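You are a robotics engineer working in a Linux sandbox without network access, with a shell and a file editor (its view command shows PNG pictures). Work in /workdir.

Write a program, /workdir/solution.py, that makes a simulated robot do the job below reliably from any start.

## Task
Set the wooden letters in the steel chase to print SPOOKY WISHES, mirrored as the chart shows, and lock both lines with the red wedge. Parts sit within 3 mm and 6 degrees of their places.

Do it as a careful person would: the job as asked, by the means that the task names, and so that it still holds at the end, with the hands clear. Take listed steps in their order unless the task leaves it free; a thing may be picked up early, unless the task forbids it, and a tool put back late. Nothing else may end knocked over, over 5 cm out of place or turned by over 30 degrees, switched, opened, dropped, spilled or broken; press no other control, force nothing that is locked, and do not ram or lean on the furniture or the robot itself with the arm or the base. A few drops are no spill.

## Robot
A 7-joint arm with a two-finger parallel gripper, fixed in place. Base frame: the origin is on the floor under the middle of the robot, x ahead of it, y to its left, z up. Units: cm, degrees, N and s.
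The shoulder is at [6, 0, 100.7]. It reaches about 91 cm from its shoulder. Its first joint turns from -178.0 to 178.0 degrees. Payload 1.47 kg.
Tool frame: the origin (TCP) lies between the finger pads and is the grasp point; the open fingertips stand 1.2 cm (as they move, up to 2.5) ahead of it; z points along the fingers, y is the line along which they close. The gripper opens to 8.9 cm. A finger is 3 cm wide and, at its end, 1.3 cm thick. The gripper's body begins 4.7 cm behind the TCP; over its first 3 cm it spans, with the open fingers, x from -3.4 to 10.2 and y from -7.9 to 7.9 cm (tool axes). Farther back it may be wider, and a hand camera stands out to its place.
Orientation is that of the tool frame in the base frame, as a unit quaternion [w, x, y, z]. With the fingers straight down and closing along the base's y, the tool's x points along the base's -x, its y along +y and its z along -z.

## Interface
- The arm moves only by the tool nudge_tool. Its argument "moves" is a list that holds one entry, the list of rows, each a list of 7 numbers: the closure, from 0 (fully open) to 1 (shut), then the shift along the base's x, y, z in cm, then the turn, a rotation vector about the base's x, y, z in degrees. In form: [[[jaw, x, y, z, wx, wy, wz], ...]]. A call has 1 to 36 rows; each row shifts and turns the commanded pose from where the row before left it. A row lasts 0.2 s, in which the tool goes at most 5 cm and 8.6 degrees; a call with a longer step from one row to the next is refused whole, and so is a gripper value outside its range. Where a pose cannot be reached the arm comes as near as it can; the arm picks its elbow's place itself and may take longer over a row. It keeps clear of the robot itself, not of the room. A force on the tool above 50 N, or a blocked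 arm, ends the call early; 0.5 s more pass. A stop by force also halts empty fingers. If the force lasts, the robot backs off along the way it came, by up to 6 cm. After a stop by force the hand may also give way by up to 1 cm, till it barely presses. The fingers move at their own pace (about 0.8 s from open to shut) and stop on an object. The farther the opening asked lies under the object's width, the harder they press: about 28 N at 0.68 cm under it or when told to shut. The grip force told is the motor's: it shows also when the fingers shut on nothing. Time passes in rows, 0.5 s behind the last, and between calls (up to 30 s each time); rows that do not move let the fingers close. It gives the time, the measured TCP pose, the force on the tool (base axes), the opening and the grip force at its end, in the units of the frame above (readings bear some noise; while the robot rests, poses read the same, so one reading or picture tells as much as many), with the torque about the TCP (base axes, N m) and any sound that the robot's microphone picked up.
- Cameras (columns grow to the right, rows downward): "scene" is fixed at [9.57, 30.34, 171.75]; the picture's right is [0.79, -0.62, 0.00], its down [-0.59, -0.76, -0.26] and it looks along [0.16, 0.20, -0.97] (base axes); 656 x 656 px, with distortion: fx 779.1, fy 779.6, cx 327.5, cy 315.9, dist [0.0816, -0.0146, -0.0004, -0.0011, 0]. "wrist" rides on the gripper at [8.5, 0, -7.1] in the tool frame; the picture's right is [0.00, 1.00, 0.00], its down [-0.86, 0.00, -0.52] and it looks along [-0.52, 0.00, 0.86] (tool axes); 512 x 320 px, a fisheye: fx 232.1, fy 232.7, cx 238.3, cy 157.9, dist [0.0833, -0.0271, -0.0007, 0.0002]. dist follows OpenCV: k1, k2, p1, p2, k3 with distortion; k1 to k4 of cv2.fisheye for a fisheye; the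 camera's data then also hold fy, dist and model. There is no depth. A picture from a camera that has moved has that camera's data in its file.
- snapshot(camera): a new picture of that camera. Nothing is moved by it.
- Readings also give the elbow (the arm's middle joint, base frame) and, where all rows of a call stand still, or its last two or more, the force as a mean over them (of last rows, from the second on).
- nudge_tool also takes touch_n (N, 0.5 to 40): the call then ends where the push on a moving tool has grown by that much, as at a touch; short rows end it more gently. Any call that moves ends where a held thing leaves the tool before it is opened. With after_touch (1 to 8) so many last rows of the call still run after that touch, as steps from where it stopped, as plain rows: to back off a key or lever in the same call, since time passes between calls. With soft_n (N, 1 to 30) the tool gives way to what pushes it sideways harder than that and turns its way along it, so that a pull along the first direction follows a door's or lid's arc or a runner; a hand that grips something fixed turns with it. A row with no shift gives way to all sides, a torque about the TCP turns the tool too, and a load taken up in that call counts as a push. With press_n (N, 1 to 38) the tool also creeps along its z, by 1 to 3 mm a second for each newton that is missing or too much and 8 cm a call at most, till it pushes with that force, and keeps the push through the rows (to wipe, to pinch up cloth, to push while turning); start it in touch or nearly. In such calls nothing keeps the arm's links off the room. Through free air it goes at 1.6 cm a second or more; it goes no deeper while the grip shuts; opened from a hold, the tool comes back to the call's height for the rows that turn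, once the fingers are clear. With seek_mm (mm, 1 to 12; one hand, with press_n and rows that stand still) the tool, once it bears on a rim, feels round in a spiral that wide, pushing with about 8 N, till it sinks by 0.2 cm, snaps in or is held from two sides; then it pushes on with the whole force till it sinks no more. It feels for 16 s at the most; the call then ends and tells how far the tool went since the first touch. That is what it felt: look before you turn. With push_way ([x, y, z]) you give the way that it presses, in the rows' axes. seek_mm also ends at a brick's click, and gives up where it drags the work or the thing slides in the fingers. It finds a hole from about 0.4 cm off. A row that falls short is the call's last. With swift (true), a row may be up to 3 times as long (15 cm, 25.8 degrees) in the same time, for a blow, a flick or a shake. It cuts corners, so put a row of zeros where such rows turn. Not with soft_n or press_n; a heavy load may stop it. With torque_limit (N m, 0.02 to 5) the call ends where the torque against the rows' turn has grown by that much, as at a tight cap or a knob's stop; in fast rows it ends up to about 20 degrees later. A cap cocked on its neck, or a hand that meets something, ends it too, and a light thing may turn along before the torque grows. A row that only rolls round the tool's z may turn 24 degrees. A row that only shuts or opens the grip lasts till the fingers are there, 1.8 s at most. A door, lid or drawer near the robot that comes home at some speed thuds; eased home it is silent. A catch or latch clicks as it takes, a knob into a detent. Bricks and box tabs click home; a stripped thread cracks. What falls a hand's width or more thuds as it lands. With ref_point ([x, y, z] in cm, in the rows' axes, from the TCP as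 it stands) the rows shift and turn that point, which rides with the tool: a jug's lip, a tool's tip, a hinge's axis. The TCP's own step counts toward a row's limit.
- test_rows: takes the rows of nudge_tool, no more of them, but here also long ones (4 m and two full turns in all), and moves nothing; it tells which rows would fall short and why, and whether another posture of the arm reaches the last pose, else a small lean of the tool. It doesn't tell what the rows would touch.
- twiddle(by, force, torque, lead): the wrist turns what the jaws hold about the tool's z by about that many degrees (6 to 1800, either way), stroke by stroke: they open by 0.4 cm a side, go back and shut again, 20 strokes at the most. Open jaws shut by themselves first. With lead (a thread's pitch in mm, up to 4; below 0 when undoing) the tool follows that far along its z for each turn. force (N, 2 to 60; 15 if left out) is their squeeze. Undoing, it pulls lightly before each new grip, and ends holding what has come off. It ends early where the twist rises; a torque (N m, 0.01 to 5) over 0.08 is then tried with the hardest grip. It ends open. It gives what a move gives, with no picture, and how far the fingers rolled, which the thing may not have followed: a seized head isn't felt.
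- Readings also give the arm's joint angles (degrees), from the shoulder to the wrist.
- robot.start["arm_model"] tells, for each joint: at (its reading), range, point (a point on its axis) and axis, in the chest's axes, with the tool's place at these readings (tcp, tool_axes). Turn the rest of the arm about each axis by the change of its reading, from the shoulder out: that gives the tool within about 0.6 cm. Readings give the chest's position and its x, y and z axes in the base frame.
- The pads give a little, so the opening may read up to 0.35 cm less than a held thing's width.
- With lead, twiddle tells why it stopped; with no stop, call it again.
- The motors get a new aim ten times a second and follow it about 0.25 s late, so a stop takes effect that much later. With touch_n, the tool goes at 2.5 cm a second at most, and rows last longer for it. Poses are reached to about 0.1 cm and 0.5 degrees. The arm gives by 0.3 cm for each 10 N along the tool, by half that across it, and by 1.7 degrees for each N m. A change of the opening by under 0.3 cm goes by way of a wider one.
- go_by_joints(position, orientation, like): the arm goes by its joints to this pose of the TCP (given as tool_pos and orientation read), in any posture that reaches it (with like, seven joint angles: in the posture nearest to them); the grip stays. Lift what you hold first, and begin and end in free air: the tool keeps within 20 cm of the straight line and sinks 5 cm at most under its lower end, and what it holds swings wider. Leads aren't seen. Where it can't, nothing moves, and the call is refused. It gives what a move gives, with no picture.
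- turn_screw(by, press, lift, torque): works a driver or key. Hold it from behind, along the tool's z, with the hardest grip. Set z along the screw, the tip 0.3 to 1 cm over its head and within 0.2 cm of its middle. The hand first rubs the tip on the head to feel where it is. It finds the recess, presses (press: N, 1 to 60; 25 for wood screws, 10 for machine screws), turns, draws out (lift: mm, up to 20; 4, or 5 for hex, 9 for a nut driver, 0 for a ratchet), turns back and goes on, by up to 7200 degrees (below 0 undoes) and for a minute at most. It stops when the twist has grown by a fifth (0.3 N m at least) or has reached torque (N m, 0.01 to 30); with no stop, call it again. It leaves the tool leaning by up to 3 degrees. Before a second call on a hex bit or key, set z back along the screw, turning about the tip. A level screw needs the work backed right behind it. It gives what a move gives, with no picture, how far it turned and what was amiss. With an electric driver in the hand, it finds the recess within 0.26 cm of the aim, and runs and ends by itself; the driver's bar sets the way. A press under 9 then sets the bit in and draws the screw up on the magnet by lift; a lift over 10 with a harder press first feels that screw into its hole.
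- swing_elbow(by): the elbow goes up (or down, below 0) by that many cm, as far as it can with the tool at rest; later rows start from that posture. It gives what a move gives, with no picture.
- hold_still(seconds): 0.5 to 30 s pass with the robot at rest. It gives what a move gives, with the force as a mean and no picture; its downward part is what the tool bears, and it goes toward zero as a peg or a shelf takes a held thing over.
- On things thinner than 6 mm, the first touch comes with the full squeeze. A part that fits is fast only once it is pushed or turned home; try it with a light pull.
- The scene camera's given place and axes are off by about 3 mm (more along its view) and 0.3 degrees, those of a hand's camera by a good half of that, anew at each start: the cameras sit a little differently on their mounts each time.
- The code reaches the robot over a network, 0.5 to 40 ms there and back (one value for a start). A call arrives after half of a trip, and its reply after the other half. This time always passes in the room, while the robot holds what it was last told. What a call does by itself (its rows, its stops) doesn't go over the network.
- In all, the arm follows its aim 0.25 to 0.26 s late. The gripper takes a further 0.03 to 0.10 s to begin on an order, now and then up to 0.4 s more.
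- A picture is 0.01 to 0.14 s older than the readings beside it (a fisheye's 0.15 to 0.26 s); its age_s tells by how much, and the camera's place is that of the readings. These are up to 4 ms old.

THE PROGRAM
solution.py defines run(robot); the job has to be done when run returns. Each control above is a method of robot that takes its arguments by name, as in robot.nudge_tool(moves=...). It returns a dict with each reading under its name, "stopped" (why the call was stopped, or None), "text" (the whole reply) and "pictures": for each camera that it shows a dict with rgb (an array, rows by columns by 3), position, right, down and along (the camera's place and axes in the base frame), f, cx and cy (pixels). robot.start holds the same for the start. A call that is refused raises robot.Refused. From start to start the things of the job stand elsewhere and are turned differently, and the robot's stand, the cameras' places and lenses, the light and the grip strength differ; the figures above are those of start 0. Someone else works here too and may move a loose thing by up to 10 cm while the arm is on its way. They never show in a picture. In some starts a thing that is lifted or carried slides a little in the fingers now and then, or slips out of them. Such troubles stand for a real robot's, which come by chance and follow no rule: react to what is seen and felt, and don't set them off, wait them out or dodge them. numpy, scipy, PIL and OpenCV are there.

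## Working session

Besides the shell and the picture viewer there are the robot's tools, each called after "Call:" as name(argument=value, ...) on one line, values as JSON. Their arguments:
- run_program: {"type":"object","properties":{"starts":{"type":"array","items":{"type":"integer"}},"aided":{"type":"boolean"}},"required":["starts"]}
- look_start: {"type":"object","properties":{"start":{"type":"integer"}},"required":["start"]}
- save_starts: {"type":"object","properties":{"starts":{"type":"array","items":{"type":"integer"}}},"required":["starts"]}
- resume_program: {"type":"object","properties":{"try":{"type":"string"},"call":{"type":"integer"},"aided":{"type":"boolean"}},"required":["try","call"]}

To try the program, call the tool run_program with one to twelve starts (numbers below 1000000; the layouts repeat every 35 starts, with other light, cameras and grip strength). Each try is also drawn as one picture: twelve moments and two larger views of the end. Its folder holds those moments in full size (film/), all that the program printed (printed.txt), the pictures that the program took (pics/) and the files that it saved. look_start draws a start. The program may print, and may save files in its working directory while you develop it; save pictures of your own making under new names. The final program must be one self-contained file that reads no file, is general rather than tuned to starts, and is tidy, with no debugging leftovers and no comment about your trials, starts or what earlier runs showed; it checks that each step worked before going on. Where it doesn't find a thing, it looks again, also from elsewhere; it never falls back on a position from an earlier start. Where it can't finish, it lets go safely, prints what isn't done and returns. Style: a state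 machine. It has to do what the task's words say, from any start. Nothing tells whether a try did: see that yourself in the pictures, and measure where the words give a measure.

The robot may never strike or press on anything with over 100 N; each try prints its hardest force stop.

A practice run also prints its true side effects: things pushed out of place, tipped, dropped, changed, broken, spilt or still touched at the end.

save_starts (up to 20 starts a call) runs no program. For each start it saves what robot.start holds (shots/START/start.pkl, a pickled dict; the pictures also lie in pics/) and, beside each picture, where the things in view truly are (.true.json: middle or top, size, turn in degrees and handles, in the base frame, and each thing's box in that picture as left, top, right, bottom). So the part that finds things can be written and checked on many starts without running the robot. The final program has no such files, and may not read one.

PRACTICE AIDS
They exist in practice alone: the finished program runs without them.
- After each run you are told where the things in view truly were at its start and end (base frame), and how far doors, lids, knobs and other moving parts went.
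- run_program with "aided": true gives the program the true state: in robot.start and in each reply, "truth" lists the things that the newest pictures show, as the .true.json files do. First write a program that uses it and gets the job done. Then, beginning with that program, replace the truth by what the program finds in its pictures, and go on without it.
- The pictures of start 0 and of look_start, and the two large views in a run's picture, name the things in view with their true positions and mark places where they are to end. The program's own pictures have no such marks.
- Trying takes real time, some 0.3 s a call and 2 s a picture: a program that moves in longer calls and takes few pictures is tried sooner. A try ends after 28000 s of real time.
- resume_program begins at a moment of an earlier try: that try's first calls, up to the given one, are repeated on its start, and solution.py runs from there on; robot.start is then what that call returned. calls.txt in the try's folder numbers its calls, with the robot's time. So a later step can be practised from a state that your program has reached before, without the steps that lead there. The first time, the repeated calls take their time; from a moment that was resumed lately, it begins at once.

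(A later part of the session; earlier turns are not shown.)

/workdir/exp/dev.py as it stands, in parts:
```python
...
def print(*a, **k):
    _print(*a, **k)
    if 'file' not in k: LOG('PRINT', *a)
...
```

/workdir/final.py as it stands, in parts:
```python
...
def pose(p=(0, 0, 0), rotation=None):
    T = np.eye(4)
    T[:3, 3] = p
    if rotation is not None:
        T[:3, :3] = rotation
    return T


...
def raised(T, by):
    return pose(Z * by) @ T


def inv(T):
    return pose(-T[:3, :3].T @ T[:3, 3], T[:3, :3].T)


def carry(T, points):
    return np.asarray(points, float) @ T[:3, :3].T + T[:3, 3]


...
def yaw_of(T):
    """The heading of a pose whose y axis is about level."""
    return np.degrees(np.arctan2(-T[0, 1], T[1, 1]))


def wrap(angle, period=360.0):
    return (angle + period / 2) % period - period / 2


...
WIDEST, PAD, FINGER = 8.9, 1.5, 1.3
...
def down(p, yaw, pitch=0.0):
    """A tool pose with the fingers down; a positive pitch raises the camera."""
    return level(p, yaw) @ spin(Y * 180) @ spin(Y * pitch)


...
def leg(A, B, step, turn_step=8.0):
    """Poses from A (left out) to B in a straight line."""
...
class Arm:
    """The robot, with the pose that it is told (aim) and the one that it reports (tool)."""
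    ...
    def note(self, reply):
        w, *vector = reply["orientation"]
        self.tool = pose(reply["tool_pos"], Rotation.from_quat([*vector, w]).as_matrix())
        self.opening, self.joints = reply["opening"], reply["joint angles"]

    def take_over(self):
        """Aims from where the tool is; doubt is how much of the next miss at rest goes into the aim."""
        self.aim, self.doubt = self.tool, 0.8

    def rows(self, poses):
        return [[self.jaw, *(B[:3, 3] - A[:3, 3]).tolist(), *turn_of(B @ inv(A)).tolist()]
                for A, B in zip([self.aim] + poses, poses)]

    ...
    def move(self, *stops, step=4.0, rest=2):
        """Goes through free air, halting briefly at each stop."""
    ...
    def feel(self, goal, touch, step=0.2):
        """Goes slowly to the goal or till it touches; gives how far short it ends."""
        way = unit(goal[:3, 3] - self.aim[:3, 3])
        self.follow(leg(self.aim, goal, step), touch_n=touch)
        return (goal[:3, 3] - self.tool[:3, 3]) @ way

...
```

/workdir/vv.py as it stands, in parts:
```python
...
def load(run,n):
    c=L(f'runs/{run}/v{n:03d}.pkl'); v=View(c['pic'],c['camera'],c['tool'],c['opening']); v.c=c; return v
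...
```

```bash
cd /workdir && cat src/a_geom.py src/d_loose.py; cat exp/dev.py exp/drops.py; cat show.sh lg.sh
```

```text
"""Sets the wooden letters in the chase to print SPOOKY WISHES and locks both lines with the red wedge.

The hand camera finds the chase, the chart and the wedge's holder, and reads the letters. Each part is confirmed
from close by, gripped, lowered into its line by feel, slid home and checked in a new picture. A part that has been
moved, has slipped or does not stand in its place is looked for again, stood upright if need be, and set anew.
Job, at the end of the file, is the state machine. Poses are 4 x 4 matrices; units are cm, degrees and N.
"""
import functools
import heapq
import itertools
from collections import Counter
from dataclasses import dataclass

import cv2
import numpy as np
from scipy import ndimage, optimize
from scipy.spatial import ConvexHull
from scipy.spatial.transform import Rotation

# ---------------------------------------------------------------- geometry

X, Y, Z = np.eye(3)


def pose(p=(0, 0, 0), rotation=None):
    T = np.eye(4)
    T[:3, 3] = p
    if rotation is not None:
        T[:3, :3] = rotation
    return T


def spin(vector):
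    """The turn by a rotation vector in degrees, as a pose."""
    return pose(rotation=Rotation.from_rotvec(np.radians(vector)).as_matrix())


def level(p, yaw):
    return pose(p) @ spin(Z * yaw)


def turning(start, end):
    """The shortest turn that takes one direction to another, as a pose."""
    return pose(rotation=Rotation.align_vectors([end], [start])[0].as_matrix())


def raised(T, by):
    return pose(Z * by) @ T


def inv(T):
    return pose(-T[:3, :3].T @ T[:3, 3], T[:3, :3].T)


def carry(T, points):
    return np.asarray(points, float) @ T[:3, :3].T + T[:3, 3]


def turn_of(T):
    return Rotation.from_matrix(T[:3, :3]).as_rotvec(degrees=True)


def yaw_of(T):
    """The heading of a pose whose y axis is about level."""
    return np.degrees(np.arctan2(-T[0, 1], T[1, 1]))


def wrap(angle, period=360.0):
    return (angle + period / 2) % period - period / 2


def tilt_of(T):
    return np.degrees(np.arccos(np.clip(T[2, 2], -1, 1)))


def apart(A, B):
    """The distance and the angle between two poses."""
    return np.linalg.norm(A[:3, 3] - B[:3, 3]), np.linalg.norm(turn_of(inv(A) @ B))


def unit(v):
    return v / (np.linalg.norm(v, axis=-1, keepdims=True) + 1e-12)


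def nearest_axis(direction):
    index = abs(direction).argmax()
    return np.eye(3)[index] * np.sign(direction[index])


def grid(xs, ys, z, step):
    """Level points that fill a rectangle, as rows by columns by 3."""
    axes = [(lo + hi) / 2 + step * (np.arange(n) - (n - 1) / 2)
            for lo, hi in (xs, ys) for n in [int((hi - lo) / step) + 1]]
    x, y = np.meshgrid(*axes)
    return np.stack([x, y, np.full_like(x, z)], -1)


def patch(xs, ys, z, step):
    return grid(xs, ys, z, step).reshape(-1, 3)


def read(image, pixels):
    """An image's values at these pixels; 0 outside it."""
    return ndimage.map_coordinates(image, [pixels[..., 1], pixels[..., 0]], output=np.float32, order=1)


class Solid:
    """A convex body of one material."""

    def __init__(self, corners, material):
        hull = ConvexHull(corners)
        self.corners = hull.points[hull.vertices]
        self.planes = np.unique(hull.equations.round(6), axis=0)
        self.material = material

    def material_at(self, points):
        return self.material

    def entry(self, origin, rays):
        """How far each ray runs before it enters the body (inf: it misses)."""
        speed = rays @ self.planes[:, :3].T
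        gap = self.planes[:, :3] @ origin + self.planes[:, 3]
        t = -gap / np.where(abs(speed) < 1e-9, 1e-9, speed)
        inward = speed <= -1e-9
        near = np.where(inward, t, -np.inf).max(-1)
        far = np.where(inward, np.inf, t).min(-1)
        return np.where((near < far) & (far > 0), near, np.inf)

    def surface(self, step):
        """Points about a step apart all over the body."""
        points = []
        for triangle in self.corners[ConvexHull(self.corners).simplices]:
            count = int(np.linalg.norm(triangle - np.roll(triangle, 1, 0), axis=1).max() / step * 1.5) + 1
            points += [np.array([i, j, count - i - j]) @ triangle / count
                       for i in range(count + 1) for j in range(count + 1 - i)]
        cells = np.unique(np.floor(np.array(points) / step), axis=0, return_index=True)[1]
        return np.r_[self.corners, np.array(points)[cells]]

    def outline(self, eye, step):
        """Points on the silhouette seen from eye, and the outward direction at each."""
        middle = self.corners.mean(0)
        sight = unit(self.corners - eye)
        ahead = unit(sight.mean(0))
        side = unit(np.cross(ahead, np.eye(3)[abs(ahead).argmin()]))
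        flat = sight @ np.c_[side, np.cross(ahead, side)] / np.maximum(sight @ ahead, 0.02)[:, None]
        ring = self.corners[cv2.convexHull(flat.astype(np.float32), returnPoints=False).ravel()]
        points, outward = [np.zeros((0, 3))], [np.zeros((0, 3))]
        for a, b in zip(ring, np.roll(ring, -1, 0)):
            count = int(np.linalg.norm(b - a) / step)
            if count:
                normal = unit(np.cross(b - a, a - eye))
                points.append(a + (b - a) * (np.arange(count)[:, None] + 0.5) / count)
                outward.append(np.tile(normal * np.sign(normal @ (a - middle)), (count, 1)))
        return np.concatenate(points), np.concatenate(outward)


def box(xs, ys, zs, material, bevel=0.0):
    corners = np.array(list(itertools.product(xs, ys, zs)), float)
    if bevel:
        inward = bevel * np.sign(corners.mean(0) - corners)
        corners = np.concatenate([corners + inward * (1 - axis) for axis in np.eye(3)])
    return Solid(corners, material)


def placed(T, solids):
    return [(T, solid) for solid in solids]


def cast(scene, eye, targets):
    """The material and distance of the first solid on the way from eye through each target."""
    rays = unit(targets - eye)
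    depth = np.full(len(rays), np.inf)
    material = np.full(len(rays), "", dtype="U8")
    for T, solid in scene:
        own_eye, own_rays = carry(inv(T), eye), rays @ T[:3, :3]
        t = solid.entry(own_eye, own_rays)
        first = t < depth
        material[first], depth[first] = solid.material_at(own_eye + own_rays[first] * t[first, None]), t[first]
    return material, depth


class Obstacles:
    """Placed solids on the bench, made ready for many questions of distance."""

    def __init__(self, scene):
        corners = [carry(T, solid.corners) for T, solid in scene]
        self.low = np.reshape([points.min(0) for points in corners], (-1, 3))
        self.high = np.reshape([points.max(0) for points in corners], (-1, 3))
        self.planes = [solid.planes @ inv(T) for T, solid in scene]

    def distance(self, points, enough=1.5):
        """How far the points stay from the solids, up to enough; below 0 inside one."""
        near = ((self.low < points.max(0) + enough) & (self.high > points.min(0) - enough)).all(1)
        gaps = [(points @ self.planes[k][:, :3].T + self.planes[k][:, 3]).max(1).min() for k in np.flatnonzero(near)]
        return min([enough, *gaps])

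    def clearance(self, points, enough=1.5):
        """The same, with the bench as one more solid."""
        return min(self.distance(points, enough), points[:, 2].min() - BENCH_HEIGHT)


# ---------------------------------------------------------------- parts in any position

@functools.cache
def points_of(name):
    return np.concatenate([solid.surface(0.4) for solid in SHAPES[name]])


def middle_of(name):
    return Z * points_of(name)[:, 2].max() / 2


def colour_of(name):
    return SHAPES[name][0].material


def lying(name, turn, point):
    """The pose of a part that is turned so and rests with its middle over this point."""
    T = turn @ pose(-middle_of(name))
    return pose(point - Z * carry(T, points_of(name))[:, 2].min()) @ T


def stray_colour(view, colour, known):
    """Where a picture shows this colour and no known thing accounts for it."""
    owners = [(T, solid) for T, solid in known if solid.material in (colour, "card")]
    return view.colours[colour] * view.clear(owners)


def stray_spots(view, colour, known, step=0.25):
    """The places on the bench where something unknown of this colour lies."""
    span = min(32.0, 1.3 * (view.eye[2] - BENCH_HEIGHT))
    plane = view.eye * [1, 1, 0] + grid((-span, span), (-span, span), BENCH_HEIGHT + 1.4, step)
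    stray = view.sample(stray_colour(view, colour, known), plane) > 0.5
    labels, count = ndimage.label(ndimage.binary_opening(ndimage.binary_closing(stray, iterations=4), iterations=2))
    blobs = [plane[labels == label + 1] for label in range(count)]
    return [blob.mean(0) for blob in sorted(blobs, key=len, reverse=True) if 1.5 < len(blob) * step ** 2 < 60]


def fills(view, name, T, others):
    """The share of a part's open outline in which a picture shows its colours."""
    points = carry(T, 0.8 * points_of(name) + 0.2 * middle_of(name))
    open_ = cast(others + view.hand, view.eye, points)[1] > np.linalg.norm(points - view.eye, axis=1)
    colours = view.colours[colour_of(name)] + view.colours["ink"] * (name != WEDGE)
    return view.sample(colours, points[open_]).mean() if open_.any() else 1.0


def backdrop(view, point):
    """The dark areas of a picture that are too large for a part at this point, such as the floor."""
    size = int(1.8 / view.pixel_size(point)) * 2 + 1
    dark = cv2.medianBlur(np.uint8((view.rgb[..., 0] < 105) & (view.colours["mat"] < 0.5)), 7)
    return cv2.morphologyEx(dark, cv2.MORPH_OPEN, cv2.getStructuringElement(cv2.MORPH_ELLIPSE, (size, size)))


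class Sight:
    """What some pictures show round one point, to be compared with a part in a given pose."""

    def __init__(self, views, name, point, known, margin=1.0):
        self.name, self.point, self.obstacles, self.samples = name, point, Obstacles(known), []
        self.size = np.linalg.norm(points_of(name) - middle_of(name), axis=1).max()
        colour, half = colour_of(name), self.size + margin
        for view in views:
            facing = pose(point) @ turning(Z, view.eye - point)
            targets = carry(facing, patch((-half, half), (-half, half), 0, half / 20))
            targets = targets[view.sample(view.lit, targets) > 0.9]
            material, behind = cast(known + view.hand, view.eye, targets)
            images = (view.colours[colour], view.colours["ink"], view.rgb[..., 0], stray_colour(view, colour, known))
            near = np.where(material == "", 1 - view.sample(backdrop(view, point), targets), 1)
            own, ink, red, stray = (view.sample(image, targets) * near for image in images)
            dark = ramp(red, 65, 40) * own * (name != WEDGE)  # ink in the shade takes on the wood's hue
            own, ink = own - 0.7 * dark, ink * (name != WEDGE) + dark
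            explained = np.select([material == colour, material == "ink", material == "", np.isin(material, ON_CHART)],
                                  [own, 1 - own, 1 - own - ink, 1], 1 - own)
            open_ = np.maximum(1 - explained, 0.4)
            self.samples.append((view.eye, targets, behind, own - explained, ink - explained, open_, stray))

    def centre(self):
        """The point where the things that nothing known accounts for line up in all the pictures."""
        points = np.concatenate([patch((-3, 3), (-3, 3), z, 0.4) for z in np.arange(0.6, 5, 0.4)])
        points += [*self.point[:2], BENCH_HEIGHT]
        support = -0.01 * points[:, 2]
        for eye, targets, _, own, ink, *_ in self.samples:
            gain = np.maximum(own, ink)
            rays = (targets - eye)[gain > 0.2]
            off = (rays ** 2).sum(1) - (unit(points - eye) @ rays.T) ** 2
            support += np.log(1 + np.exp(-off / self.size ** 2 * 1.5) @ gain[gain > 0.2])
        return points[support.argmax()]

    def compare(self, T):
        """How much more of the pictures a part in this pose accounts for, and how much there is to account for."""
        gain, extent = 0.0, 5.0
        for eye, targets, behind, own, ink, open_, stray in self.samples:
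            material, depth = cast(placed(T, SHAPES[self.name]), eye, targets)
            shows = depth < behind
            gain += np.where(material == "ink", ink, own)[shows].sum()
            extent += np.where(shows, open_, stray).sum()
        return gain, extent

    def likeness(self, T):
        return np.divide(*self.compare(T))

    def merit(self, T):
        """The gain, less for a part that floats or sinks into something."""
        gap = self.obstacles.clearance(carry(T, points_of(self.name)))
        return self.compare(T)[0] * (1 - 0.2 * max(0.0, abs(gap) - 0.1))

    def settle(self, T, steps, effort):
        """Shifts and turns a part, at first by these steps, to where it fits the pictures best."""
        moves, frame = np.diag(steps)[np.flatnonzero(steps)], pose(carry(T, middle_of(self.name)))

        def moved(amounts):
            return frame @ pose(amounts @ moves[:, :3]) @ spin(amounts @ moves[:, 3:]) @ inv(frame) @ T

        simplex = np.eye(len(moves) + 1)[:, 1:]
        return moved(optimize.minimize(lambda amounts: -self.merit(moved(amounts)), simplex[0], method="Nelder-Mead",
                                       options=dict(initial_simplex=simplex, maxfev=effort, xatol=0.1, fatol=2)).x)


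def laid_flat(name, T, obstacles):
    """The pose with the nearest face down, resting on whatever lies under the part."""
    up = T[:3, :3] @ nearest_axis(T[2, :3])
    turn = turning(up, Z) @ pose(rotation=T[:3, :3])
    T = lying(name, turn, np.r_[carry(T, middle_of(name))[:2], BENCH_HEIGHT])
    core = carry(T, middle_of(name)) + (carry(T, points_of(name)) - carry(T, middle_of(name))) * [0.7, 0.7, 1]
    height = next(z for z in np.arange(0, 30, 0.05) if obstacles.clearance(core + Z * z) > -0.03)
    return raised(T, height)


def find_loose(views, name, spot, known):
    """How a part lies near this spot, flat on a face or leaning; gives likeness and pose."""
    middle = Sight(views, name, spot, known, margin=3).centre()
    sight = Sight(views, name, middle, known, margin=1.5)
    ups = [up for up in itertools.product((-1, 0, 1), repeat=3)
           if 0 < np.abs(up).sum() < 3 and (name not in EITHER_WAY or up[:2] >= (0, 0))]
    poses = [level(middle, yaw) @ turning(up, Z) @ pose(-middle_of(name)) for up in ups for yaw in range(0, 360, 20)]
    for count, steps, effort in ((20, (0.5, 0.5, 0.5, 0, 0, 0), 20), (8, (0.4, 0.4, 0.4, 15, 15, 15), 100),
                                 (4, (0.3, 0.3, 0.3, 10, 10, 10), 150)):
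        poses = [sight.settle(T, steps, effort) for T in sorted(poses, key=sight.merit)[-count:]]
    best = max(poses, key=sight.merit) @ pose(middle_of(name))
    alike = [best @ pose(rotation=turn) @ pose(-middle_of(name)) for turn in Rotation.create_group("O").as_matrix()]
    poses += [sight.settle(T, (0.2, 0.2, 0.2, 5, 5, 5), 80) for T in sorted(alike, key=sight.merit)[-4:]]
    flats = [sight.settle(laid_flat(name, T, sight.obstacles), (0.3, 0.3, 0, 0, 0, 8), 50) for T in poses]
    leaning, flat = max(poses, key=sight.merit), max(flats, key=sight.merit)
    alone = sight.obstacles.distance(carry(leaning, points_of(name))) > 0.6
    if alone or sight.merit(flat) > 0.95 * sight.merit(leaning):
        T = fit(views, flat, SHAPES[name], (0.3, 0.3, 0, 0, 0, 4), known, name, reaches=(3, 2))[0]
    else:
        T = fit(views, leaning, SHAPES[name], (0.2, 0.2, 0.2, 5, 5, 5), known, name, reaches=(3, 2))[0]
    return sight.likeness(T), T


# ================================================================ development wrapper
import pickle, time, traceback
np.set_printoptions(suppress=True, precision=2, linewidth=200)
_log = open('log.txt', 'w'); _J = None; _n = [0]; _t = [0.0]
def LOG(*a): print(*a, file=_log, flush=True)
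def _uv(T):
    C = _J.bench.chase
    if C is None: return '%s yaw %.1f' % (T[:3, 3], yaw_of(T))
    return '%s yaw %.1f tilt %.0f' % (carry(inv(C), T[:3, 3]), wrap(yaw_of(T) - yaw_of(C)), tilt_of(T))
class Spy:
    def __init__(s, r): s.r = r; s.start = r.start; s.Refused = r.Refused; s.calls = 0; s.truth = None
    def __getattr__(s, name):
        def f(**k):
            out = getattr(s.r, name)(**k); s.calls += 1
            if name == 'snapshot': s.pic = out['pictures'][k['camera']]; s.truth = out.get('truth')
            elif name == 'test_rows':
                if 'would fall short' in out: LOG('    #%d test' % s.calls, str(out['would fall short'])[:140])
            else:
                _t[0] = out['time']; w, *v = out['orientation']; T = pose(out['tool_pos'], Rotation.from_quat([*v, w]).as_matrix())
                C = _J.bench.chase; R = np.eye(3) if C is None else C[:3, :3]
                LOG('    #%d %.0fs' % (s.calls, out['time']), name if name != 'nudge_tool' else 'n%d' % len(k['moves'][0]), k.get('touch_n', ''), _uv(T), 'F', (np.array(out['ft_force']) @ R).round(0), 'op', out['opening'],
                    'J', np.round(out['joint angles']).astype(int)[[2, 4, 5, 6]], (out['stopped'] or '')[:70], 'SHORT' * ('out of reach' in out['text']), *[v for k2, v in out.items() if 'sound' in k2])
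            return out
        return f
def _wrap_state(name):
    f = getattr(Job, name)
    def g(self):
        p = self.plan; t0 = time.process_time()
        LOG('%s %s' % (name.upper(), p.part.name if p else ''))
        try: r = f(self)
        except (Trouble, self.robot.Refused): raise
        except Exception: print('CRASH', traceback.format_exc()[-500:]); raise
        p = self.plan
        if name in ('choose', 'approach', 'put_aside') and p: LOG('  plan', p.part.name, _uv(p.part.pose), '| G', p.grasp.tool[:3, 3], 'yaw %.1f tilt %.1f' % (yaw_of(p.grasp.tool), 180 - tilt_of(p.grasp.tool)), 'op %.1f' % p.opening, '| goal', _uv(p.goal), p.final, 'cpu %.1f' % (time.process_time() - t0))
        if name in ('survey', 'search'): LOG('  loose', *['%s%s%.0f/%.2f' % (q.name, self.bench.local(q.middle)[:2].round(0), tilt_of(q.pose), q.trust) for q in self.bench.loose], 'missing', self.bench.missing())
        if name == 'locate' and self.bench.chase is not None: LOG('  chase', self.bench.chase[:3, 3], yaw_of(self.bench.chase), 'chart', _uv(self.bench.chart))
        if name == 'check': LOG('  slack %.2f' % max(map(self.bench.slack, (0, 1)), key=abs))
        return r
    g.__name__ = name; setattr(Job, name, g)
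for _s in 'locate survey search choose study approach grasp bring put_aside insert slide set_down release check unwind close_gap recover drop_off retire'.split():
    _wrap_state(_s)
_look = Arm.look
def _look2(self, empty=True):
    assert _n[0] < 260, 'too many views'
    v = _look(self, empty); _n[0] += 1; b = _J.bench; P = lambda q: (q.name, q.pose, q.trust)
    pickle.dump(dict(pic=self.robot.pic, camera=v.camera, tool=v.tool, opening=self.opening, truth=self.robot.truth, chase=b.chase, chart=b.chart, holder=b.holder,
                     loose=[P(q) for q in b.loose], lines=[[P(q) for q in l] for l in b.lines], plan=_J.plan and (P(_J.plan.part), _J.plan.grasp.tool, _J.plan.goal, _J.plan.line)), open('v%03d.pkl' % _n[0], 'wb'))
    LOG('    #%d view %d' % (self.robot.calls, _n[0]), np.median(self.mount_errors, 0) if _n[0] in (1, 12) and self.mount_errors else '')
    return v
Arm.look = _look2
def _spy(name, show):
    f = globals()[name]
    def g(*a, **k):
        r = f(*a, **k); LOG('     ', name, show(a, r)); return r
    globals()[name] = g
def _true(name, T):
    t = _J.robot.truth or []; t = t.get('things', t) if isinstance(t, dict) else t; c = carry(T, Z * (2 if name == WEDGE else 1.15))
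    t = [x for x in t if ('wedge' if name == WEDGE else 'letter ' + name.lower()) in x['name']]
    if not t: return ''
    x = min(t, key=lambda x: np.linalg.norm(x['centre'] - c)); return 'err %.1f t%.0f/%s' % (np.linalg.norm(x['centre'] - c), tilt_of(T), x['tilt'])
_spy('find_loose', lambda a, r: '%s %.2f %s | %s spot %s' % (a[1], r[0], _true(a[1], r[1]), _uv(r[1]), a[2].tolist()))
_spy('read_block', lambda a, r: '%.2f %s %s flip %.3f' % (r[0], r[1], _uv(r[2]), r[0] - match_letter(a[0], r[1], r[2] @ spin(Z * 180), 0)[1]))
_print = print
def print(*a, **k):
    _print(*a, **k)
    if 'file' not in k: LOG('PRINT', *a)
def run(robot):
    global _J
    global MOST_TROUBLES, MOST_STEPS
    MOST_TROUBLES, MOST_STEPS = 14, 330
    _J = Job(Spy(robot))
    try: _J.run()
    except Exception: print(traceback.format_exc()[-900:])
    print('time %.0f calls %d views %d' % (_t[0], _J.robot.calls, _n[0]))

# ---- practice only: let go of the part on purpose part-way along a carry
_rng = np.random.default_rng(); _drops = [0]; _bring = Job.bring; _dropped = set()
def _bring2(self):
    p = self.plan
    if p.final and _drops[0] < DROPS and id(p.part) not in _dropped and _rng.random() < CHANCE and not p.part.handled:
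        goal = raised(p.goal @ p.grasp.tool, HOVER); stops = self.planner.route(goal, p.part, p.grasp)
        poses = [T for A, B in zip((self.arm.aim, *stops), stops) if max(apart(A, B)) > 0.01 for T in leg(A, B, 4.0) + [B]]
        k = int(len(poses) * _rng.uniform(0.1, 1.0) ** 0.6); _drops[0] += 1
        if not self.arm.follow(poses[:max(k - 2, 0)]): raise Trouble("real stop")
        rest = poses[max(k - 2, 0):k + 2]
        rows = self.arm.rows(rest)
        for r in rows[1:]: r[0] = 1 - (p.grasp.width + 0.7) / WIDEST
        self.arm.jaw = rows[-1][0]; self.arm.note(self.robot.nudge_tool(moves=[rows])); self.arm.take_over()
        LOG('PRINT DROP', _uv(self.arm.tool)[:22])
        raise Trouble('x')
    return _bring(self)
_bring2.__name__ = 'bring'; Job.bring = _bring2
DROPS, CHANCE = 4, 0.3
show(){ n=$(grep -nE "^ +#[0-9]+ " runs/$1/log.txt | awk -F'[# ]+' -v c=$2 '$2+0>=c{split($1,a,":"); print a[1]; exit}'); sed -n "$n,\$p" runs/$1/log.txt | grep -v " test " | head -$3 | cut -c1-${4:-150}; }
#!/bin/bash
# compact view of a log: states on one line, with notable lines kept
d=$(ls -td /workdir/runs/*$1 | head -1); echo -n "$(basename $d): "
python - $d/log.txt <<'PY'
import sys,re
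out='';last=None;call=''
for l in open(sys.argv[1]):
    l=l.rstrip()
    m=re.match(r'\s+#(\d+) (\S+)',l)
    if m:
        call=m.group(1)
        if 'SHORT' in l or 'thud' in l or 'click' in l or 'above' in l or 'blocked' in l or 'left' in l or 'leave' in l: out+=' {'+re.sub(r'yaw.*J \[.*?\]','',l.strip())[:90]+'}'
        elif ' n1  ' in l and ('stopped' in l): out+='*'
        continue
    if l.startswith('PRINT'): out+=' <<#'+call+l[5:]+'>>'; continue
    if l.startswith('  slack'): out+='('+l.split()[1]+')'; continue
    if 'find_held' in l:
        q=[float(x) for x in re.findall(r'-?\d+\.\d*',l)]
        if q[0]<.68 or max(map(abs,q[1:4]))>.33 or max(map(abs,q[4:]))>.01: out+='[%.2f d%.1f,%.1f,%.1f r%.0f]'%(*q[:4],max(map(abs,q[4:])))
        continue
    if 'read_block' in l:
        w=l.split(); out+='['+w[1]+w[2]+(' f'+w[-1] if w[2]=='S' else '')+']'; continue
    if 'find_loose' in l: out+='['+' '.join(l.split('|')[0].split()[1:])+']'; continue
    if l.startswith('  plan'):
        if last=='APPROACH':
            m=re.search(r'G \[.*?\] yaw (\S+) tilt (\S+)',l); out+='%s%d%s'%('x' if abs(abs(float(m.group(1)))-90)<45 else '|',round(float(m.group(2))),'>mat' if 'False' in l else '')
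        continue
    if l.startswith('  loose'): out+=re.sub(r"[ ']|missing|\[\]",'',l[l.index('missing'):]); continue
    if l.startswith(' '): continue
    w=l.split() or ['?']; last=w[0]
    if w[0]=='APPROACH': out+='\n#'+call+' '+(w+[''])[1]+' '
    elif w[0] not in('CHOOSE','BRING','RELEASE','GRASP','SLIDE','LOCATE','SURVEY','RETIRE'): out+=' '+w[0].lower()[:3]
o=out.replace(" ins"," i").replace(" che(","(").split("\n"); res=[]; key=lambda x:re.sub(r'[\d.#]','',x)
for x in o:
    if len(res)>1 and key(x)==key(res[-1]) and '>mat' in x: continue
    res.append(x)
t=" ".join(x[:330] for x in res); t=re.sub(r' <<#\d+ bring: x>> rec','',t); t=re.sub(r' yaw[^>]*>>','>>',t)
t=re.sub(r'#\d+ (\w) \[(0\.8[5-9]|0\.9\d)\1( f0.0(0[4-9]|[1-9]\d))?\](\|-?\d+) i(\*?)\(-?0\.[012]\d\)',r'\1\5\6',t)
t=t.replace('stopped in row','row').replace('the held thing left the tool','SLIP').replace('the arm was stopped on its way','stopped').replace('SPOOKY WISHES is set and locked.','DONE')
print(t[:1500]+(' ... '+t[-250:] if len(t)>1500 else ''))
PY
```

```bash
cd /workdir && grep -A9 "^INSERT" runs/026_start141/log.txt | grep -v " test " | cut -c1-140 | head -90
```

```text
INSERT S
    #63 view 13 
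    #64 108s n2  [5.4  2.45 7.06] yaw 0.2 tilt 170 F [-1.  0.  0.] op 2.79 J [ 56 -40  61 -54]  
    #65 111s n14 3 [5.31 2.32 4.38] yaw 0.2 tilt 170 F [-0.  0. -0.] op 2.79 J [ 54 -42  58 -53]  
SLIDE S
    #66 113s n8 4 [5.72 2.26 4.6 ] yaw 0.6 tilt 170 F [-0.  0. -0.] op 2.79 J [ 54 -41  58 -54] stopped in row 7: the force on the tool chan
RELEASE S
    #67 114s n1  [5.72 2.25 4.61] yaw 0.0 tilt 170 F [1. 0. 0.] op 3.21 J [ 54 -41  59 -53]  
    #68 116s n7  [5.69 2.27 7.51] yaw 0.0 tilt 170 F [-0.  0. -1.] op 3.21 J [ 56 -40  61 -54]  
CHECK S
--
INSERT P
    #83 view 16 
    #84 134s n2  [3.31 2.39 6.97] yaw -0.0 tilt 180 F [-1.  0.  1.] op 2.87 J [ 51 -45  69 -48]  
    #85 137s n14 3 [3.14 2.25 4.29] yaw -0.0 tilt 180 F [-0.  1. -0.] op 2.87 J [ 50 -46  66 -47]  
SLIDE P
    #86 139s n8 4 [3.49 2.4  4.46] yaw -0.0 tilt 180 F [-1. -0. -1.] op 2.8 J [ 50 -46  66 -48] stopped in row 7: the force on the tool chan
RELEASE P
    #87 140s n1  [3.49 2.48 4.37] yaw -0.0 tilt 180 F [0. 0. 0.] op 3.22 J [ 50 -46  66 -48]  
    #88 142s n7  [3.55 2.42 7.39] yaw -0.0 tilt 180 F [-0.  0. -0.] op 3.22 J [ 51 -44  69 -49]  
CHECK P
--
INSERT O
    #107 view 20 
    #108 172s n2  [1.18 2.38 6.88] yaw 0.1 tilt 180 F [-0.  0.  0.] op 2.81 J [ 50 -44  69 -48]  
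    #109 175s n14 3 [1.06 2.32 5.15] yaw 0.1 tilt 180 F [ 0. -1.  1.] op 2.81 J [ 49 -44  67 -48] stopped in row 12: the force on the tool c
    #110 193s n1  [1.11 2.3  4.15] yaw 1.4 tilt 180 F [ 8. -6. 11.] op 2.81 J [ 47 -43  67 -49]  
SLIDE O
    #111 195s n9 4 [1.11 2.28 4.15] yaw 1.7 tilt 180 F [ 0. -1.  1.] op 2.81 J [ 47 -43  66 -50] stopped in row 6: the force on the tool cha
RELEASE O
    #112 196s n1  [1.11 2.28 4.14] yaw 1.7 tilt 180 F [-0. -0. -0.] op 3.19 J [ 47 -43  66 -50]  
    #113 198s n7  [1.08 2.3  7.11] yaw 1.7 tilt 180 F [ 0.  0. -1.] op 3.19 J [ 48 -42  69 -50]  
--
INSERT O
    #142 view 25 
    #143 233s n2  [-0.89  2.33  6.91] yaw 0.3 tilt 180 F [1. 1. 0.] op 2.8 J [ 47 -41  70 -48]  
    #144 235s n14 3 [-0.87  2.39  5.33] yaw 0.3 tilt 180 F [ 1. -0. -0.] op 2.8 J [ 46 -42  68 -48] stopped in row 11: the force on the tool
    #145 238s n1  [-0.87  2.31  4.1 ] yaw -0.3 tilt 180 F [ 0. -1.  1.] op 2.8 J [ 45 -42  67 -47] stopped in row 1: it sank and bears again
SLIDE O
    #146 240s n8 4 [-0.33  2.47  4.19] yaw -0.3 tilt 180 F [-2. -0. -1.] op 2.8 J [ 45 -42  66 -47] stopped in row 8: the force on the tool 
RELEASE O
    #147 241s n1  [-0.23  2.4   4.26] yaw -0.3 tilt 180 F [-0.  0.  0.] op 3.18 J [ 45 -42  66 -48]  
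    #148 243s n7  [-0.29  2.33  7.17] yaw -0.3 tilt 180 F [ 0. -1. -1.] op 3.18 J [ 46 -40  69 -48]  
--
INSERT K
    #163 view 28 
    #164 262s n2  [-2.87  2.29  6.92] yaw -0.3 tilt 180 F [ 2. -0. -1.] op 2.81 J [ 45 -40  71 -47]  
    #165 266s n14 3 [-3.    2.42  5.12] yaw -0.3 tilt 180 F [-0.  0.  1.] op 2.81 J [ 44 -41  69 -46] stopped in row 12: the force on the to
    #166 283s n1  [-3.34  2.26  4.26] yaw 0.5 tilt 179 F [-1.  4.  3.] op 2.81 J [ 43 -40  66 -47]  
SLIDE K
    #167 285s n11 4 [-2.92  2.21  4.26] yaw 0.4 tilt 179 F [1. 1. 0.] op 2.81 J [ 43 -40  66 -47] stopped in row 6: the force on the tool ch
RELEASE K
    #168 286s n1  [-2.93  2.2   4.25] yaw 0.4 tilt 179 F [ 0. -1. -1.] op 3.19 J [ 43 -40  66 -47]  
    #169 288s n7  [-3.    2.1   7.23] yaw 0.4 tilt 179 F [-1. -0.  1.] op 3.19 J [ 44 -39  68 -48]  
--
INSERT Y
    #228 view 38 
    #229 372s n2  [-5.54  2.5   7.14] yaw 180.0 tilt 170 F [-0.  1. -0.] op 2.81 J [  5 -13  78 124]  
    #230 375s n14 3 [-5.59  2.39  4.5 ] yaw 180.0 tilt 170 F [0. 1. 0.] op 2.81 J [  5 -13  75 124]  
SLIDE Y
    #231 377s n7 4 [-4.93  2.42  4.51] yaw 180.0 tilt 170 F [-2. -0. -0.] op 2.81 J [  5 -13  74 124]  
RELEASE Y
    #232 378s n1  [-4.72  2.4   4.58] yaw 180.0 tilt 170 F [ 0. -0.  1.] op 3.23 J [  5 -13  73 124]  
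    #233 380s n7  [-4.75  2.35  7.61] yaw 180.0 tilt 170 F [-0. -0.  0.] op 3.23 J [  5 -13  77 123]  
CHECK Y
--
INSERT W
    #248 view 41 
    #249 397s n2  [ 5.1  -2.16  6.94] yaw 179.9 tilt 180 F [-0.  0.  1.] op 2.81 J [ 10  -7  52 114]  
    #250 401s n14 3 [ 5.17 -2.37  4.33] yaw 179.9 tilt 180 F [-0. -1. -0.] op 2.81 J [  9  -8  49 114]  
SLIDE W
    #251 403s n7 4 [ 5.44 -2.46  4.32] yaw 179.9 tilt 180 F [-1. -0. -0.] op 2.81 J [  9  -8  49 114] stopped in row 7: the force on the too
RELEASE W
    #252 404s n1  [ 5.44 -2.45  4.32] yaw 179.9 tilt 180 F [-0. -0. -0.] op 3.2 J [  9  -8  49 114]  
    #253 406s n7  [ 5.52 -2.31  7.37] yaw 179.9 tilt 180 F [0. 1. 0.] op 3.2 J [ 10  -7  52 114]  
CHECK W
--
INSERT I
    #268 view 44 
    #269 425s n2  [ 1.99 -2.21  7.08] yaw -0.3 tilt 180 F [1. 0. 0.] op 2.84 J [ 38 -30  58 -50]  
    #270 428s n14 3 [ 2.1  -2.27  5.15] yaw -0.3 tilt 180 F [ 0. -0. -1.] op 2.84 J [ 37 -31  56 -49] stopped in row 11: the force on the to
    #271 446s n1  [ 2.2  -2.49  4.18] yaw 2.7 tilt 179 F [0. 1. 7.] op 2.84 J [ 37 -32  54 -51]  
SLIDE I
    #272 447s n5 4 [ 2.2  -2.49  4.2 ] yaw 2.8 tilt 179 F [-0. -0.  1.] op 2.84 J [ 37 -32  53 -51] stopped in row 5: the force on the tool 
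RELEASE I
    #273 448s n1  [ 2.2  -2.49  4.18] yaw 2.8 tilt 179 F [-1. -0. -0.] op 3.2 J [ 37 -32  53 -51]  
    #274 450s n7  [ 2.08 -2.36  7.1 ] yaw 2.8 tilt 179 F [-1.  0. -0.] op 3.2 J [ 38 -30  56 -52]  
--
INSERT S
    #294 view 48 
```

```bash
cd /workdir && ls runs/026_start141 | head -20 | tr '\n' ' '; sed -n 105,112p runs/026_start141/calls.txt | cut -c1-400; ls exp; python - <<'E'
import pickle,numpy as np
np.set_printoptions(precision=4,suppress=True)
d=pickle.load(open('runs/026_start141/v020.pkl','rb')); print(repr(d['chase'])); print(d['plan'][2]); t=d['truth']; t=t.get('things',t) if isinstance(t,dict) else t; print([ (x['name'],x['centre'],x.get('turn')) for x in t if 'chase' in x['name']])
E
```

```text
calls.txt film film.png log.txt printed.txt solution.py v001.pkl v002.pkl v003.pkl v004.pkl v005.pkl v006.pkl v007.pkl v008.pkl v009.pkl v010.pkl v011.pkl v012.pkl v013.pkl v014.pkl 105 168.3 s test_rows
106 171.4 s nudge_tool
107 171.5 s snapshot
108 172.5 s nudge_tool
109 175.4 s nudge_tool
110 193.1 s nudge_tool
111 194.9 s nudge_tool
112 195.8 s nudge_tool
arm0.py
dev.py
drops.py
e1.py
e2.py
e3.py
e4.py
finger.py
push.py
pushspy.py
seek.py
shape.py
state.py
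array([[ 0.7057,  0.7086,  0.    , 29.9186],
       [-0.7086,  0.7057,  0.    , 59.6005],
       [-0.    , -0.    ,  1.    , 75.    ],
       [ 0.    ,  0.    ,  0.    ,  1.    ]])
[[ 0.7057  0.7086  0.     32.7949]
 [-0.7086  0.7057  0.     60.0425]
 [-0.     -0.      1.     75.5   ]
 [ 0.      0.      0.      1.    ]]
[]
```

```bash
cd /workdir && cat > exp/cap.py <<'E'

def run(robot):
    np.set_printoptions(precision=2, suppress=True)
    C = np.array([[0.7057,0.7086,0,29.9186],[-0.7086,0.7057,0,59.6005],[0,0,1,75],[0,0,0,1.]])
    arm = Arm(robot); arm.jaw = 1 - 2.0 / WIDEST
    base = C @ down([0.9, 2.35, 4.17], 0)
    f = open('log.txt', 'w')
    def at(v, z): return pose(C[:3, 1] * v + Z * z) @ base
    for _ in range(3): arm.move(at(0, 2.0), step=0.6)
    for name, guard in (('t3', dict(touch_n=3)), ('t8', dict(touch_n=8)), ('t14', dict(touch_n=14)), ('soft', dict(touch_n=8, soft_n=1.5)), ('press', None)):
        out = []
        for v in np.arange(-0.42, 0.43, 0.07):
            arm.move(at(v, 1.7), step=0.6)
            if guard: r = robot.nudge_tool(moves=[arm.rows(leg(arm.aim, at(v, 0.1), 0.2))], **guard)
            else:
                arm.feel(at(v, 0.1), 3)
                r = robot.nudge_tool(moves=[arm.rows([arm.aim] * 5)], press_n=8, push_way=[0, 0, -1])
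            arm.note(r); arm.take_over()
            p = carry(inv(C), arm.tool[:3, 3]); F = np.array(r['ft_force']) @ C[:3, :3]
            print(name, '%.2f' % v, p - [0.9, 2.35, 4.17], F.round(0), (np.array(r['wrist_torque']) @ C[:3, :3]).round(2), '%.1f' % wrap(yaw_of(arm.tool) - yaw_of(C)), r['opening'], r['time'], r['stopped'], file=f, flush=True)
            arm.move(raised(arm.aim, at(0, 1.7)[2, 3] - arm.aim[2, 3]), step=0.6)
E
cat final.py exp/cap.py > solution.py
```

```text
(no output)
```

Call:
resume_program(try="026_start141", call=108, aided=true)

```text
start 141: the program ran to its end; ended at 505 s after 211 calls; force stops 0; side effects: type spooky is still touched; picture: runs/027_start141/film.png
truly, at the start (base frame, cm): letter s block middle [66.2, 36.9, 76.2], turned -122.0 degrees; letter p block middle [40.5, 42.7, 76.2], turned -87.0 degrees; letter o block middle [50.9, 48.8, 76.2], turned 150.0 degrees; letter o block middle [57.6, 46.9, 76.2], turned 147.0 degrees; letter k block middle [46.8, 32.3, 76.2], turned -120.0 degrees; letter y block middle [46.7, 60.6, 76.2], turned -7.0 degrees; letter w block middle [44.9, 53.0, 76.2], turned 3.0 degrees; letter i block middle [44.4, 37.9, 76.2], turned 174.0 degrees; letter s block middle [55.7, 54.9, 76.2], turned 50.0 degrees; letter h block middle [47.0, 44.1, 76.2], turned 8.0 degrees; letter e block middle [50.8, 37.3, 76.2], turned 40.0 degrees; letter s block middle [62.6, 48.6, 76.2], turned 51.0 degrees; locking wedge middle [57.4, 40.9, 77.0], turned -50.0 degrees
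truly, at the end (base frame, cm): letter s block middle [35.9, 56.9, 76.7], turned -45.0 degrees; letter p block middle [34.6, 58.4, 76.7], turned -45.0 degrees; letter o block middle [32.9, 60.6, 77.9], turned 135.0 degrees; letter o block middle [57.6, 46.9, 76.2], turned 147.0 degrees; letter y block middle [46.7, 60.6, 76.2], turned -7.0 degrees; letter w block middle [44.9, 53.0, 76.2], turned 3.0 degrees; letter s block middle [55.7, 54.9, 76.2], turned 50.0 degrees; letter h block middle [47.0, 44.1, 76.2], turned 8.0 degrees; letter e block middle [50.8, 37.3, 76.2], turned 40.0 degrees; letter s block middle [62.6, 48.6, 76.2], turned 51.0 degrees; locking wedge middle [57.4, 40.9, 77.0], turned -50.0 degrees; type chart middle [30.3, 74.7, 83.1], turned -39.0 degrees; pen pot middle [62.6, 60.5, 79.9], turned 135.0 degrees; mounted word stamp middle [52.9, 85.9, 76.1], turned 177.0 degrees; slate brush cap middle [54.1, 89.1, 75.6], turned -95.0 degrees; eraser middle [67.2, 68.6, 75.6], turned 155.0 degrees
truly, parts that move: desk lamp switch slides from 0 (shut) to 2 (open) mm: -0 at the start, -0 to -0 on the way, -0 at the end
```

```bash
cd /workdir && cut -c1-170 runs/027_start141/log.txt | sed 's/stopped in row/r/; s/the force on the tool/F/'
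```

```text
t3 -0.42 [-0.1  -0.32  1.23] [-0.  0.  0.] [ 0.02 -0.02 -0.03] -0.1 2.78 179.5 r 5: F changed by as much as was asked; the commanded pose
t3 -0.35 [ 0.04 -0.14  1.2 ] [-1.  2.  1.] [0.06 0.   0.02] -0.1 2.78 183.8 r 6: F changed by as much as was asked; the commanded pose no
t3 -0.28 [ 0.06 -0.4   1.26] [-0.  0. -0.] [ 0.   -0.01 -0.01] -0.1 2.78 187.9 r 5: F changed by as much as was asked; the commanded pose
t3 -0.21 [-0.03 -0.14  1.08] [0. 2. 1.] [ 0.06 -0.01 -0.01] -0.1 2.78 192.4 r 7: F changed by as much as was asked; the commanded pose no
t3 -0.14 [-0.03  0.04  0.15] [0. 2. 0.] [0.04 0.01 0.  ] 0.1 2.78 197.7 r 8: F changed by as much as was asked; the commanded pose now li
t3 -0.07 [ 0.11 -0.09  0.04] [ 1. -1.  2.] [-0.06 -0.01  0.02] 0.1 2.78 203.0 None
t3 0.00 [ 0.02 -0.01  0.11] [0. 0. 0.] [0.01 0.01 0.01] 0.1 2.78 208.1 None
t3 0.07 [0.05 0.09 0.96] [-0. -1.  1.] [-0.01  0.04  0.01] -0.1 2.78 212.7 r 6: F changed by as much as was asked; the commanded pose now
t3 0.14 [-0.04  0.1   1.07] [-1.  0. -0.] [-0.01  0.02 -0.02] -0.0 2.78 217.2 r 6: F changed by as much as was asked; the commanded pose 
t3 0.21 [-0.13  0.18  1.1 ] [ 1. -1.  1.] [-0.01 -0.02  0.  ] -0.2 2.78 221.7 r 6: F changed by as much as was asked; the commanded pose 
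t3 0.28 [-0.03  0.18  1.2 ] [ 0. -1.  1.] [-0.01  0.01  0.01] 0.3 2.78 226.1 r 5: F changed by as much as was asked; the commanded pose n
t3 0.35 [-0.08  0.33  1.21] [ 0.  0. -0.] [0.01 0.01 0.  ] -0.1 2.78 230.2 r 5: F changed by as much as was asked; the commanded pose now
t3 0.42 [0.04 0.45 1.22] [ 0. -0.  0.] [ 0.04 -0.02 -0.01] 0.1 2.78 234.2 r 4: F changed by as much as was asked; the commanded pose now 
t8 -0.42 [-0.01 -0.38  1.21] [ 0. -1.  0.] [-0.04  0.01  0.  ] 0.1 2.78 239.0 r 8: F changed by as much as was asked; the commanded pose 
t8 -0.35 [0.06 0.01 0.15] [-1.  3.  1.] [ 0.06  0.01 -0.04] 0.3 2.78 243.9 None
t8 -0.28 [ 0.01 -0.36  1.27] [ 0.  0. -0.] [ 0.02 -0.01  0.02] -0.1 2.78 249.0 r 8: F changed by as much as was asked; the commanded pose
t8 -0.21 [ 0.04 -0.06  0.1 ] [1. 4. 2.] [ 0.11 -0.02  0.04] -0.3 2.78 253.9 None
t8 -0.14 [-0.03 -0.05  0.21] [-1.  3.  0.] [ 0.06  0.01 -0.01] 0.3 2.78 259.1 None
t8 -0.07 [0.15 0.02 0.1 ] [-0.  0. -0.] [ 0.03 -0.01  0.01] -0.2 2.78 264.2 None
t8 0.00 [ 0.02 -0.04  0.06] [-1.  0. -0.] [ 0.01 -0.01 -0.01] 0.2 2.78 269.5 None
t8 0.07 [0.   0.07 0.09] [ 0. -2.  1.] [-0.08 -0.02  0.06] -0.2 2.78 274.8 None
t8 0.14 [-0.07  0.16  0.12] [-0. -1.  0.] [-0.03 -0.01  0.02] 0.3 2.78 280.1 None
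t8 0.21 [-0.22  0.2   0.1 ] [ 0. -6.  1.] [-0.17 -0.    0.05] -0.1 2.78 285.2 None
t8 0.28 [-0.07  0.4   1.2 ] [0. 1. 0.] [ 0.01  0.04 -0.02] -0.1 2.78 290.1 r 7: F changed by as much as was asked; the commanded pose now
t8 0.35 [-0.03  0.48  1.14] [1. 0. 0.] [-0.01 -0.02  0.01] 0.2 2.78 294.5 r 6: F changed by as much as was asked; the commanded pose now 
t8 0.42 [0.05 0.74 1.26] [1. 0. 1.] [-0.02 -0.04  0.01] -0.3 2.78 299.0 r 7: F changed by as much as was asked; the commanded pose now li
t14 -0.42 [ 0.   -0.58  1.21] [-0. -0.  2.] [-0.04 -0.05  0.02] 0.2 2.78 304.2 r 8: F changed by as much as was asked; the commanded pose
t14 -0.35 [-0.03 -0.42  1.23] [0. 0. 2.] [ 0.01 -0.01 -0.01] -0.3 2.78 309.4 r 9: F changed by as much as was asked; the commanded pose n
t14 -0.28 [ 0.04 -0.04  0.04] [-2.  4. -1.] [0.07 0.04 0.  ] 0.1 2.78 314.1 None
t14 -0.21 [0.02 0.01 0.19] [-0.  3.  1.] [0.11 0.01 0.  ] 0.1 2.78 319.2 None
t14 -0.14 [ 0.09 -0.09  0.23] [0. 2. 1.] [0.07 0.   0.  ] -0.4 2.78 324.5 None
t14 -0.07 [ 0.14 -0.18  0.05] [0. 2. 1.] [ 0.09 -0.04 -0.02] 0.2 2.78 329.6 None
t14 0.00 [0.11 0.1  0.2 ] [-0. -2. -0.] [-0.1  -0.   -0.06] 0.1 2.78 334.7 None
t14 0.07 [-0.01  0.04 -0.01] [ 0.  0. -0.] [-0.03 -0.   -0.01] 0.1 2.78 340.0 None
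t14 0.14 [0.19 0.01 0.21] [-1. -0. -1.] [ 0.01  0.01 -0.04] -0.4 2.78 345.4 None
t14 0.21 [-0.03  0.21  1.12] [-1. -1.  0.] [ 0.01 -0.02  0.02] 0.1 2.78 350.7 r 9: F changed by as much as was asked; the commanded pose 
t14 0.28 [-0.07  0.2   1.21] [ 1. -0.  1.] [-0.01  0.04  0.  ] 0.3 2.78 355.6 r 9: F changed by as much as was asked; the commanded pose 
t14 0.35 [0.04 0.49 1.21] [-0.  0.  1.] [0.01 0.01 0.01] -0.3 2.78 360.9 r 9: F changed by as much as was asked; the commanded pose now l
t14 0.42 [0.03 0.37 1.21] [-0. -0.  1.] [0.01 0.   0.02] -0.1 2.78 366.0 r 9: F changed by as much as was asked; the commanded pose now l
soft -0.42 [ 0.   -0.41  1.05] [-1. -0.  0.] [-0.02 -0.04 -0.01] 0.1 2.78 370.6 r 7: F changed by as much as was asked; the commanded pos
soft -0.35 [ 0.14 -0.38  1.18] [ 1.  0. -0.] [ 0.01 -0.01  0.  ] 0.1 2.78 375.5 r 8: F changed by as much as was asked; the commanded pos
soft -0.28 [0.19 0.1  0.16] [0. 3. 1.] [ 0.09 -0.02  0.06] 0.1 2.78 380.2 None
soft -0.21 [-0.02 -0.04  0.12] [-0.  2.  1.] [0.07 0.   0.07] 0.1 2.78 385.5 None
soft -0.14 [ 0.12 -0.02  0.02] [-0.  3.  0.] [0.06 0.01 0.  ] 0.1 2.78 390.8 None
soft -0.07 [-0.1   0.01  0.11] [ 0.  2. -1.] [ 0.07 -0.01  0.02] 0.1 2.78 396.1 None
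soft 0.00 [-0.09  0.04  0.16] [ 1. -1.  2.] [-0.01 -0.05 -0.02] 0.3 2.78 401.4 None
soft 0.07 [0.01 0.08 0.24] [ 1. -4.  2.] [-0.09 -0.02 -0.02] -0.2 2.78 406.5 None
soft 0.14 [0.08 0.16 1.26] [ 0. -1.  1.] [-0.06 -0.01  0.01] -0.2 2.78 411.2 r 6: F changed by as much as was asked; the commanded pose n
soft 0.21 [-0.05  0.37  1.37] [ 1. -0.  1.] [ 0.01 -0.02  0.  ] -0.3 2.78 415.6 r 7: F changed by as much as was asked; the commanded pos
soft 0.28 [0.08 0.29 1.37] [0. 0. 0.] [-0.03 -0.    0.04] 0.2 2.78 420.0 r 6: F changed by as much as was asked; the commanded pose now l
soft 0.35 [-0.01  0.42  1.37] [2. 0. 1.] [-0.    0.03  0.04] 0.1 2.78 424.1 r 5: F changed by as much as was asked; the commanded pose no
soft 0.42 [-0.07  0.65  1.32] [-0.  1.  2.] [ 0.02 -0.04  0.01] 0.1 2.78 428.4 r 7: F changed by as much as was asked; the commanded pose
press -0.42 [-0.08 -0.28  1.34] [-1.  3.  7.] [0.   0.   0.05] -0.1 2.78 434.2 None
press -0.35 [ 0.11 -0.53  1.35] [ 1. -1.  7.] [-0.16 -0.1  -0.02] -0.1 2.78 439.4 None
press -0.28 [ 0.12 -0.1   0.53] [0. 4. 1.] [ 0.08 -0.05  0.02] 0.1 2.78 444.6 None
press -0.21 [-0.09 -0.08  0.86] [-1.  4.  2.] [0.13 0.01 0.04] 0.1 2.78 450.3 None
press -0.14 [-0.1  -0.12  0.33] [ 1. -1.  8.] [-0.11 -0.02 -0.01] 0.1 2.78 456.9 None
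press -0.07 [0.16 0.05 0.18] [ 2. -3.  9.] [-0.15 -0.06  0.01] -0.1 2.78 463.8 None
press 0.00 [-0.01  0.11  0.32] [ 2. -3.  7.] [-0.13 -0.04 -0.01] 0.1 2.78 470.7 None
press 0.07 [-0.09 -0.04  0.25] [ 1. -3.  2.] [-0.08  0.01  0.  ] 0.2 2.78 476.6 None
press 0.14 [-0.05  0.13  0.3 ] [-0. -3.  2.] [-0.08 -0.    0.  ] 0.1 2.78 482.4 None
press 0.21 [0.01 0.18 1.43] [ 2. -4.  7.] [-0.06 -0.11 -0.05] -0.1 2.78 488.4 None
press 0.28 [0.01 0.29 1.36] [ 2. -7.  8.] [-0.23 -0.08 -0.09] 0.1 2.78 493.6 None
press 0.35 [-0.03  0.6   1.41] [ 0. -2.  8.] [ 0.   -0.03  0.01] -0.3 2.78 498.9 None
press 0.42 [-0.06  0.45  1.47] [ 1. -1.  7.] [ 0.04 -0.01 -0.01] 0.1 2.78 504.1 None
```

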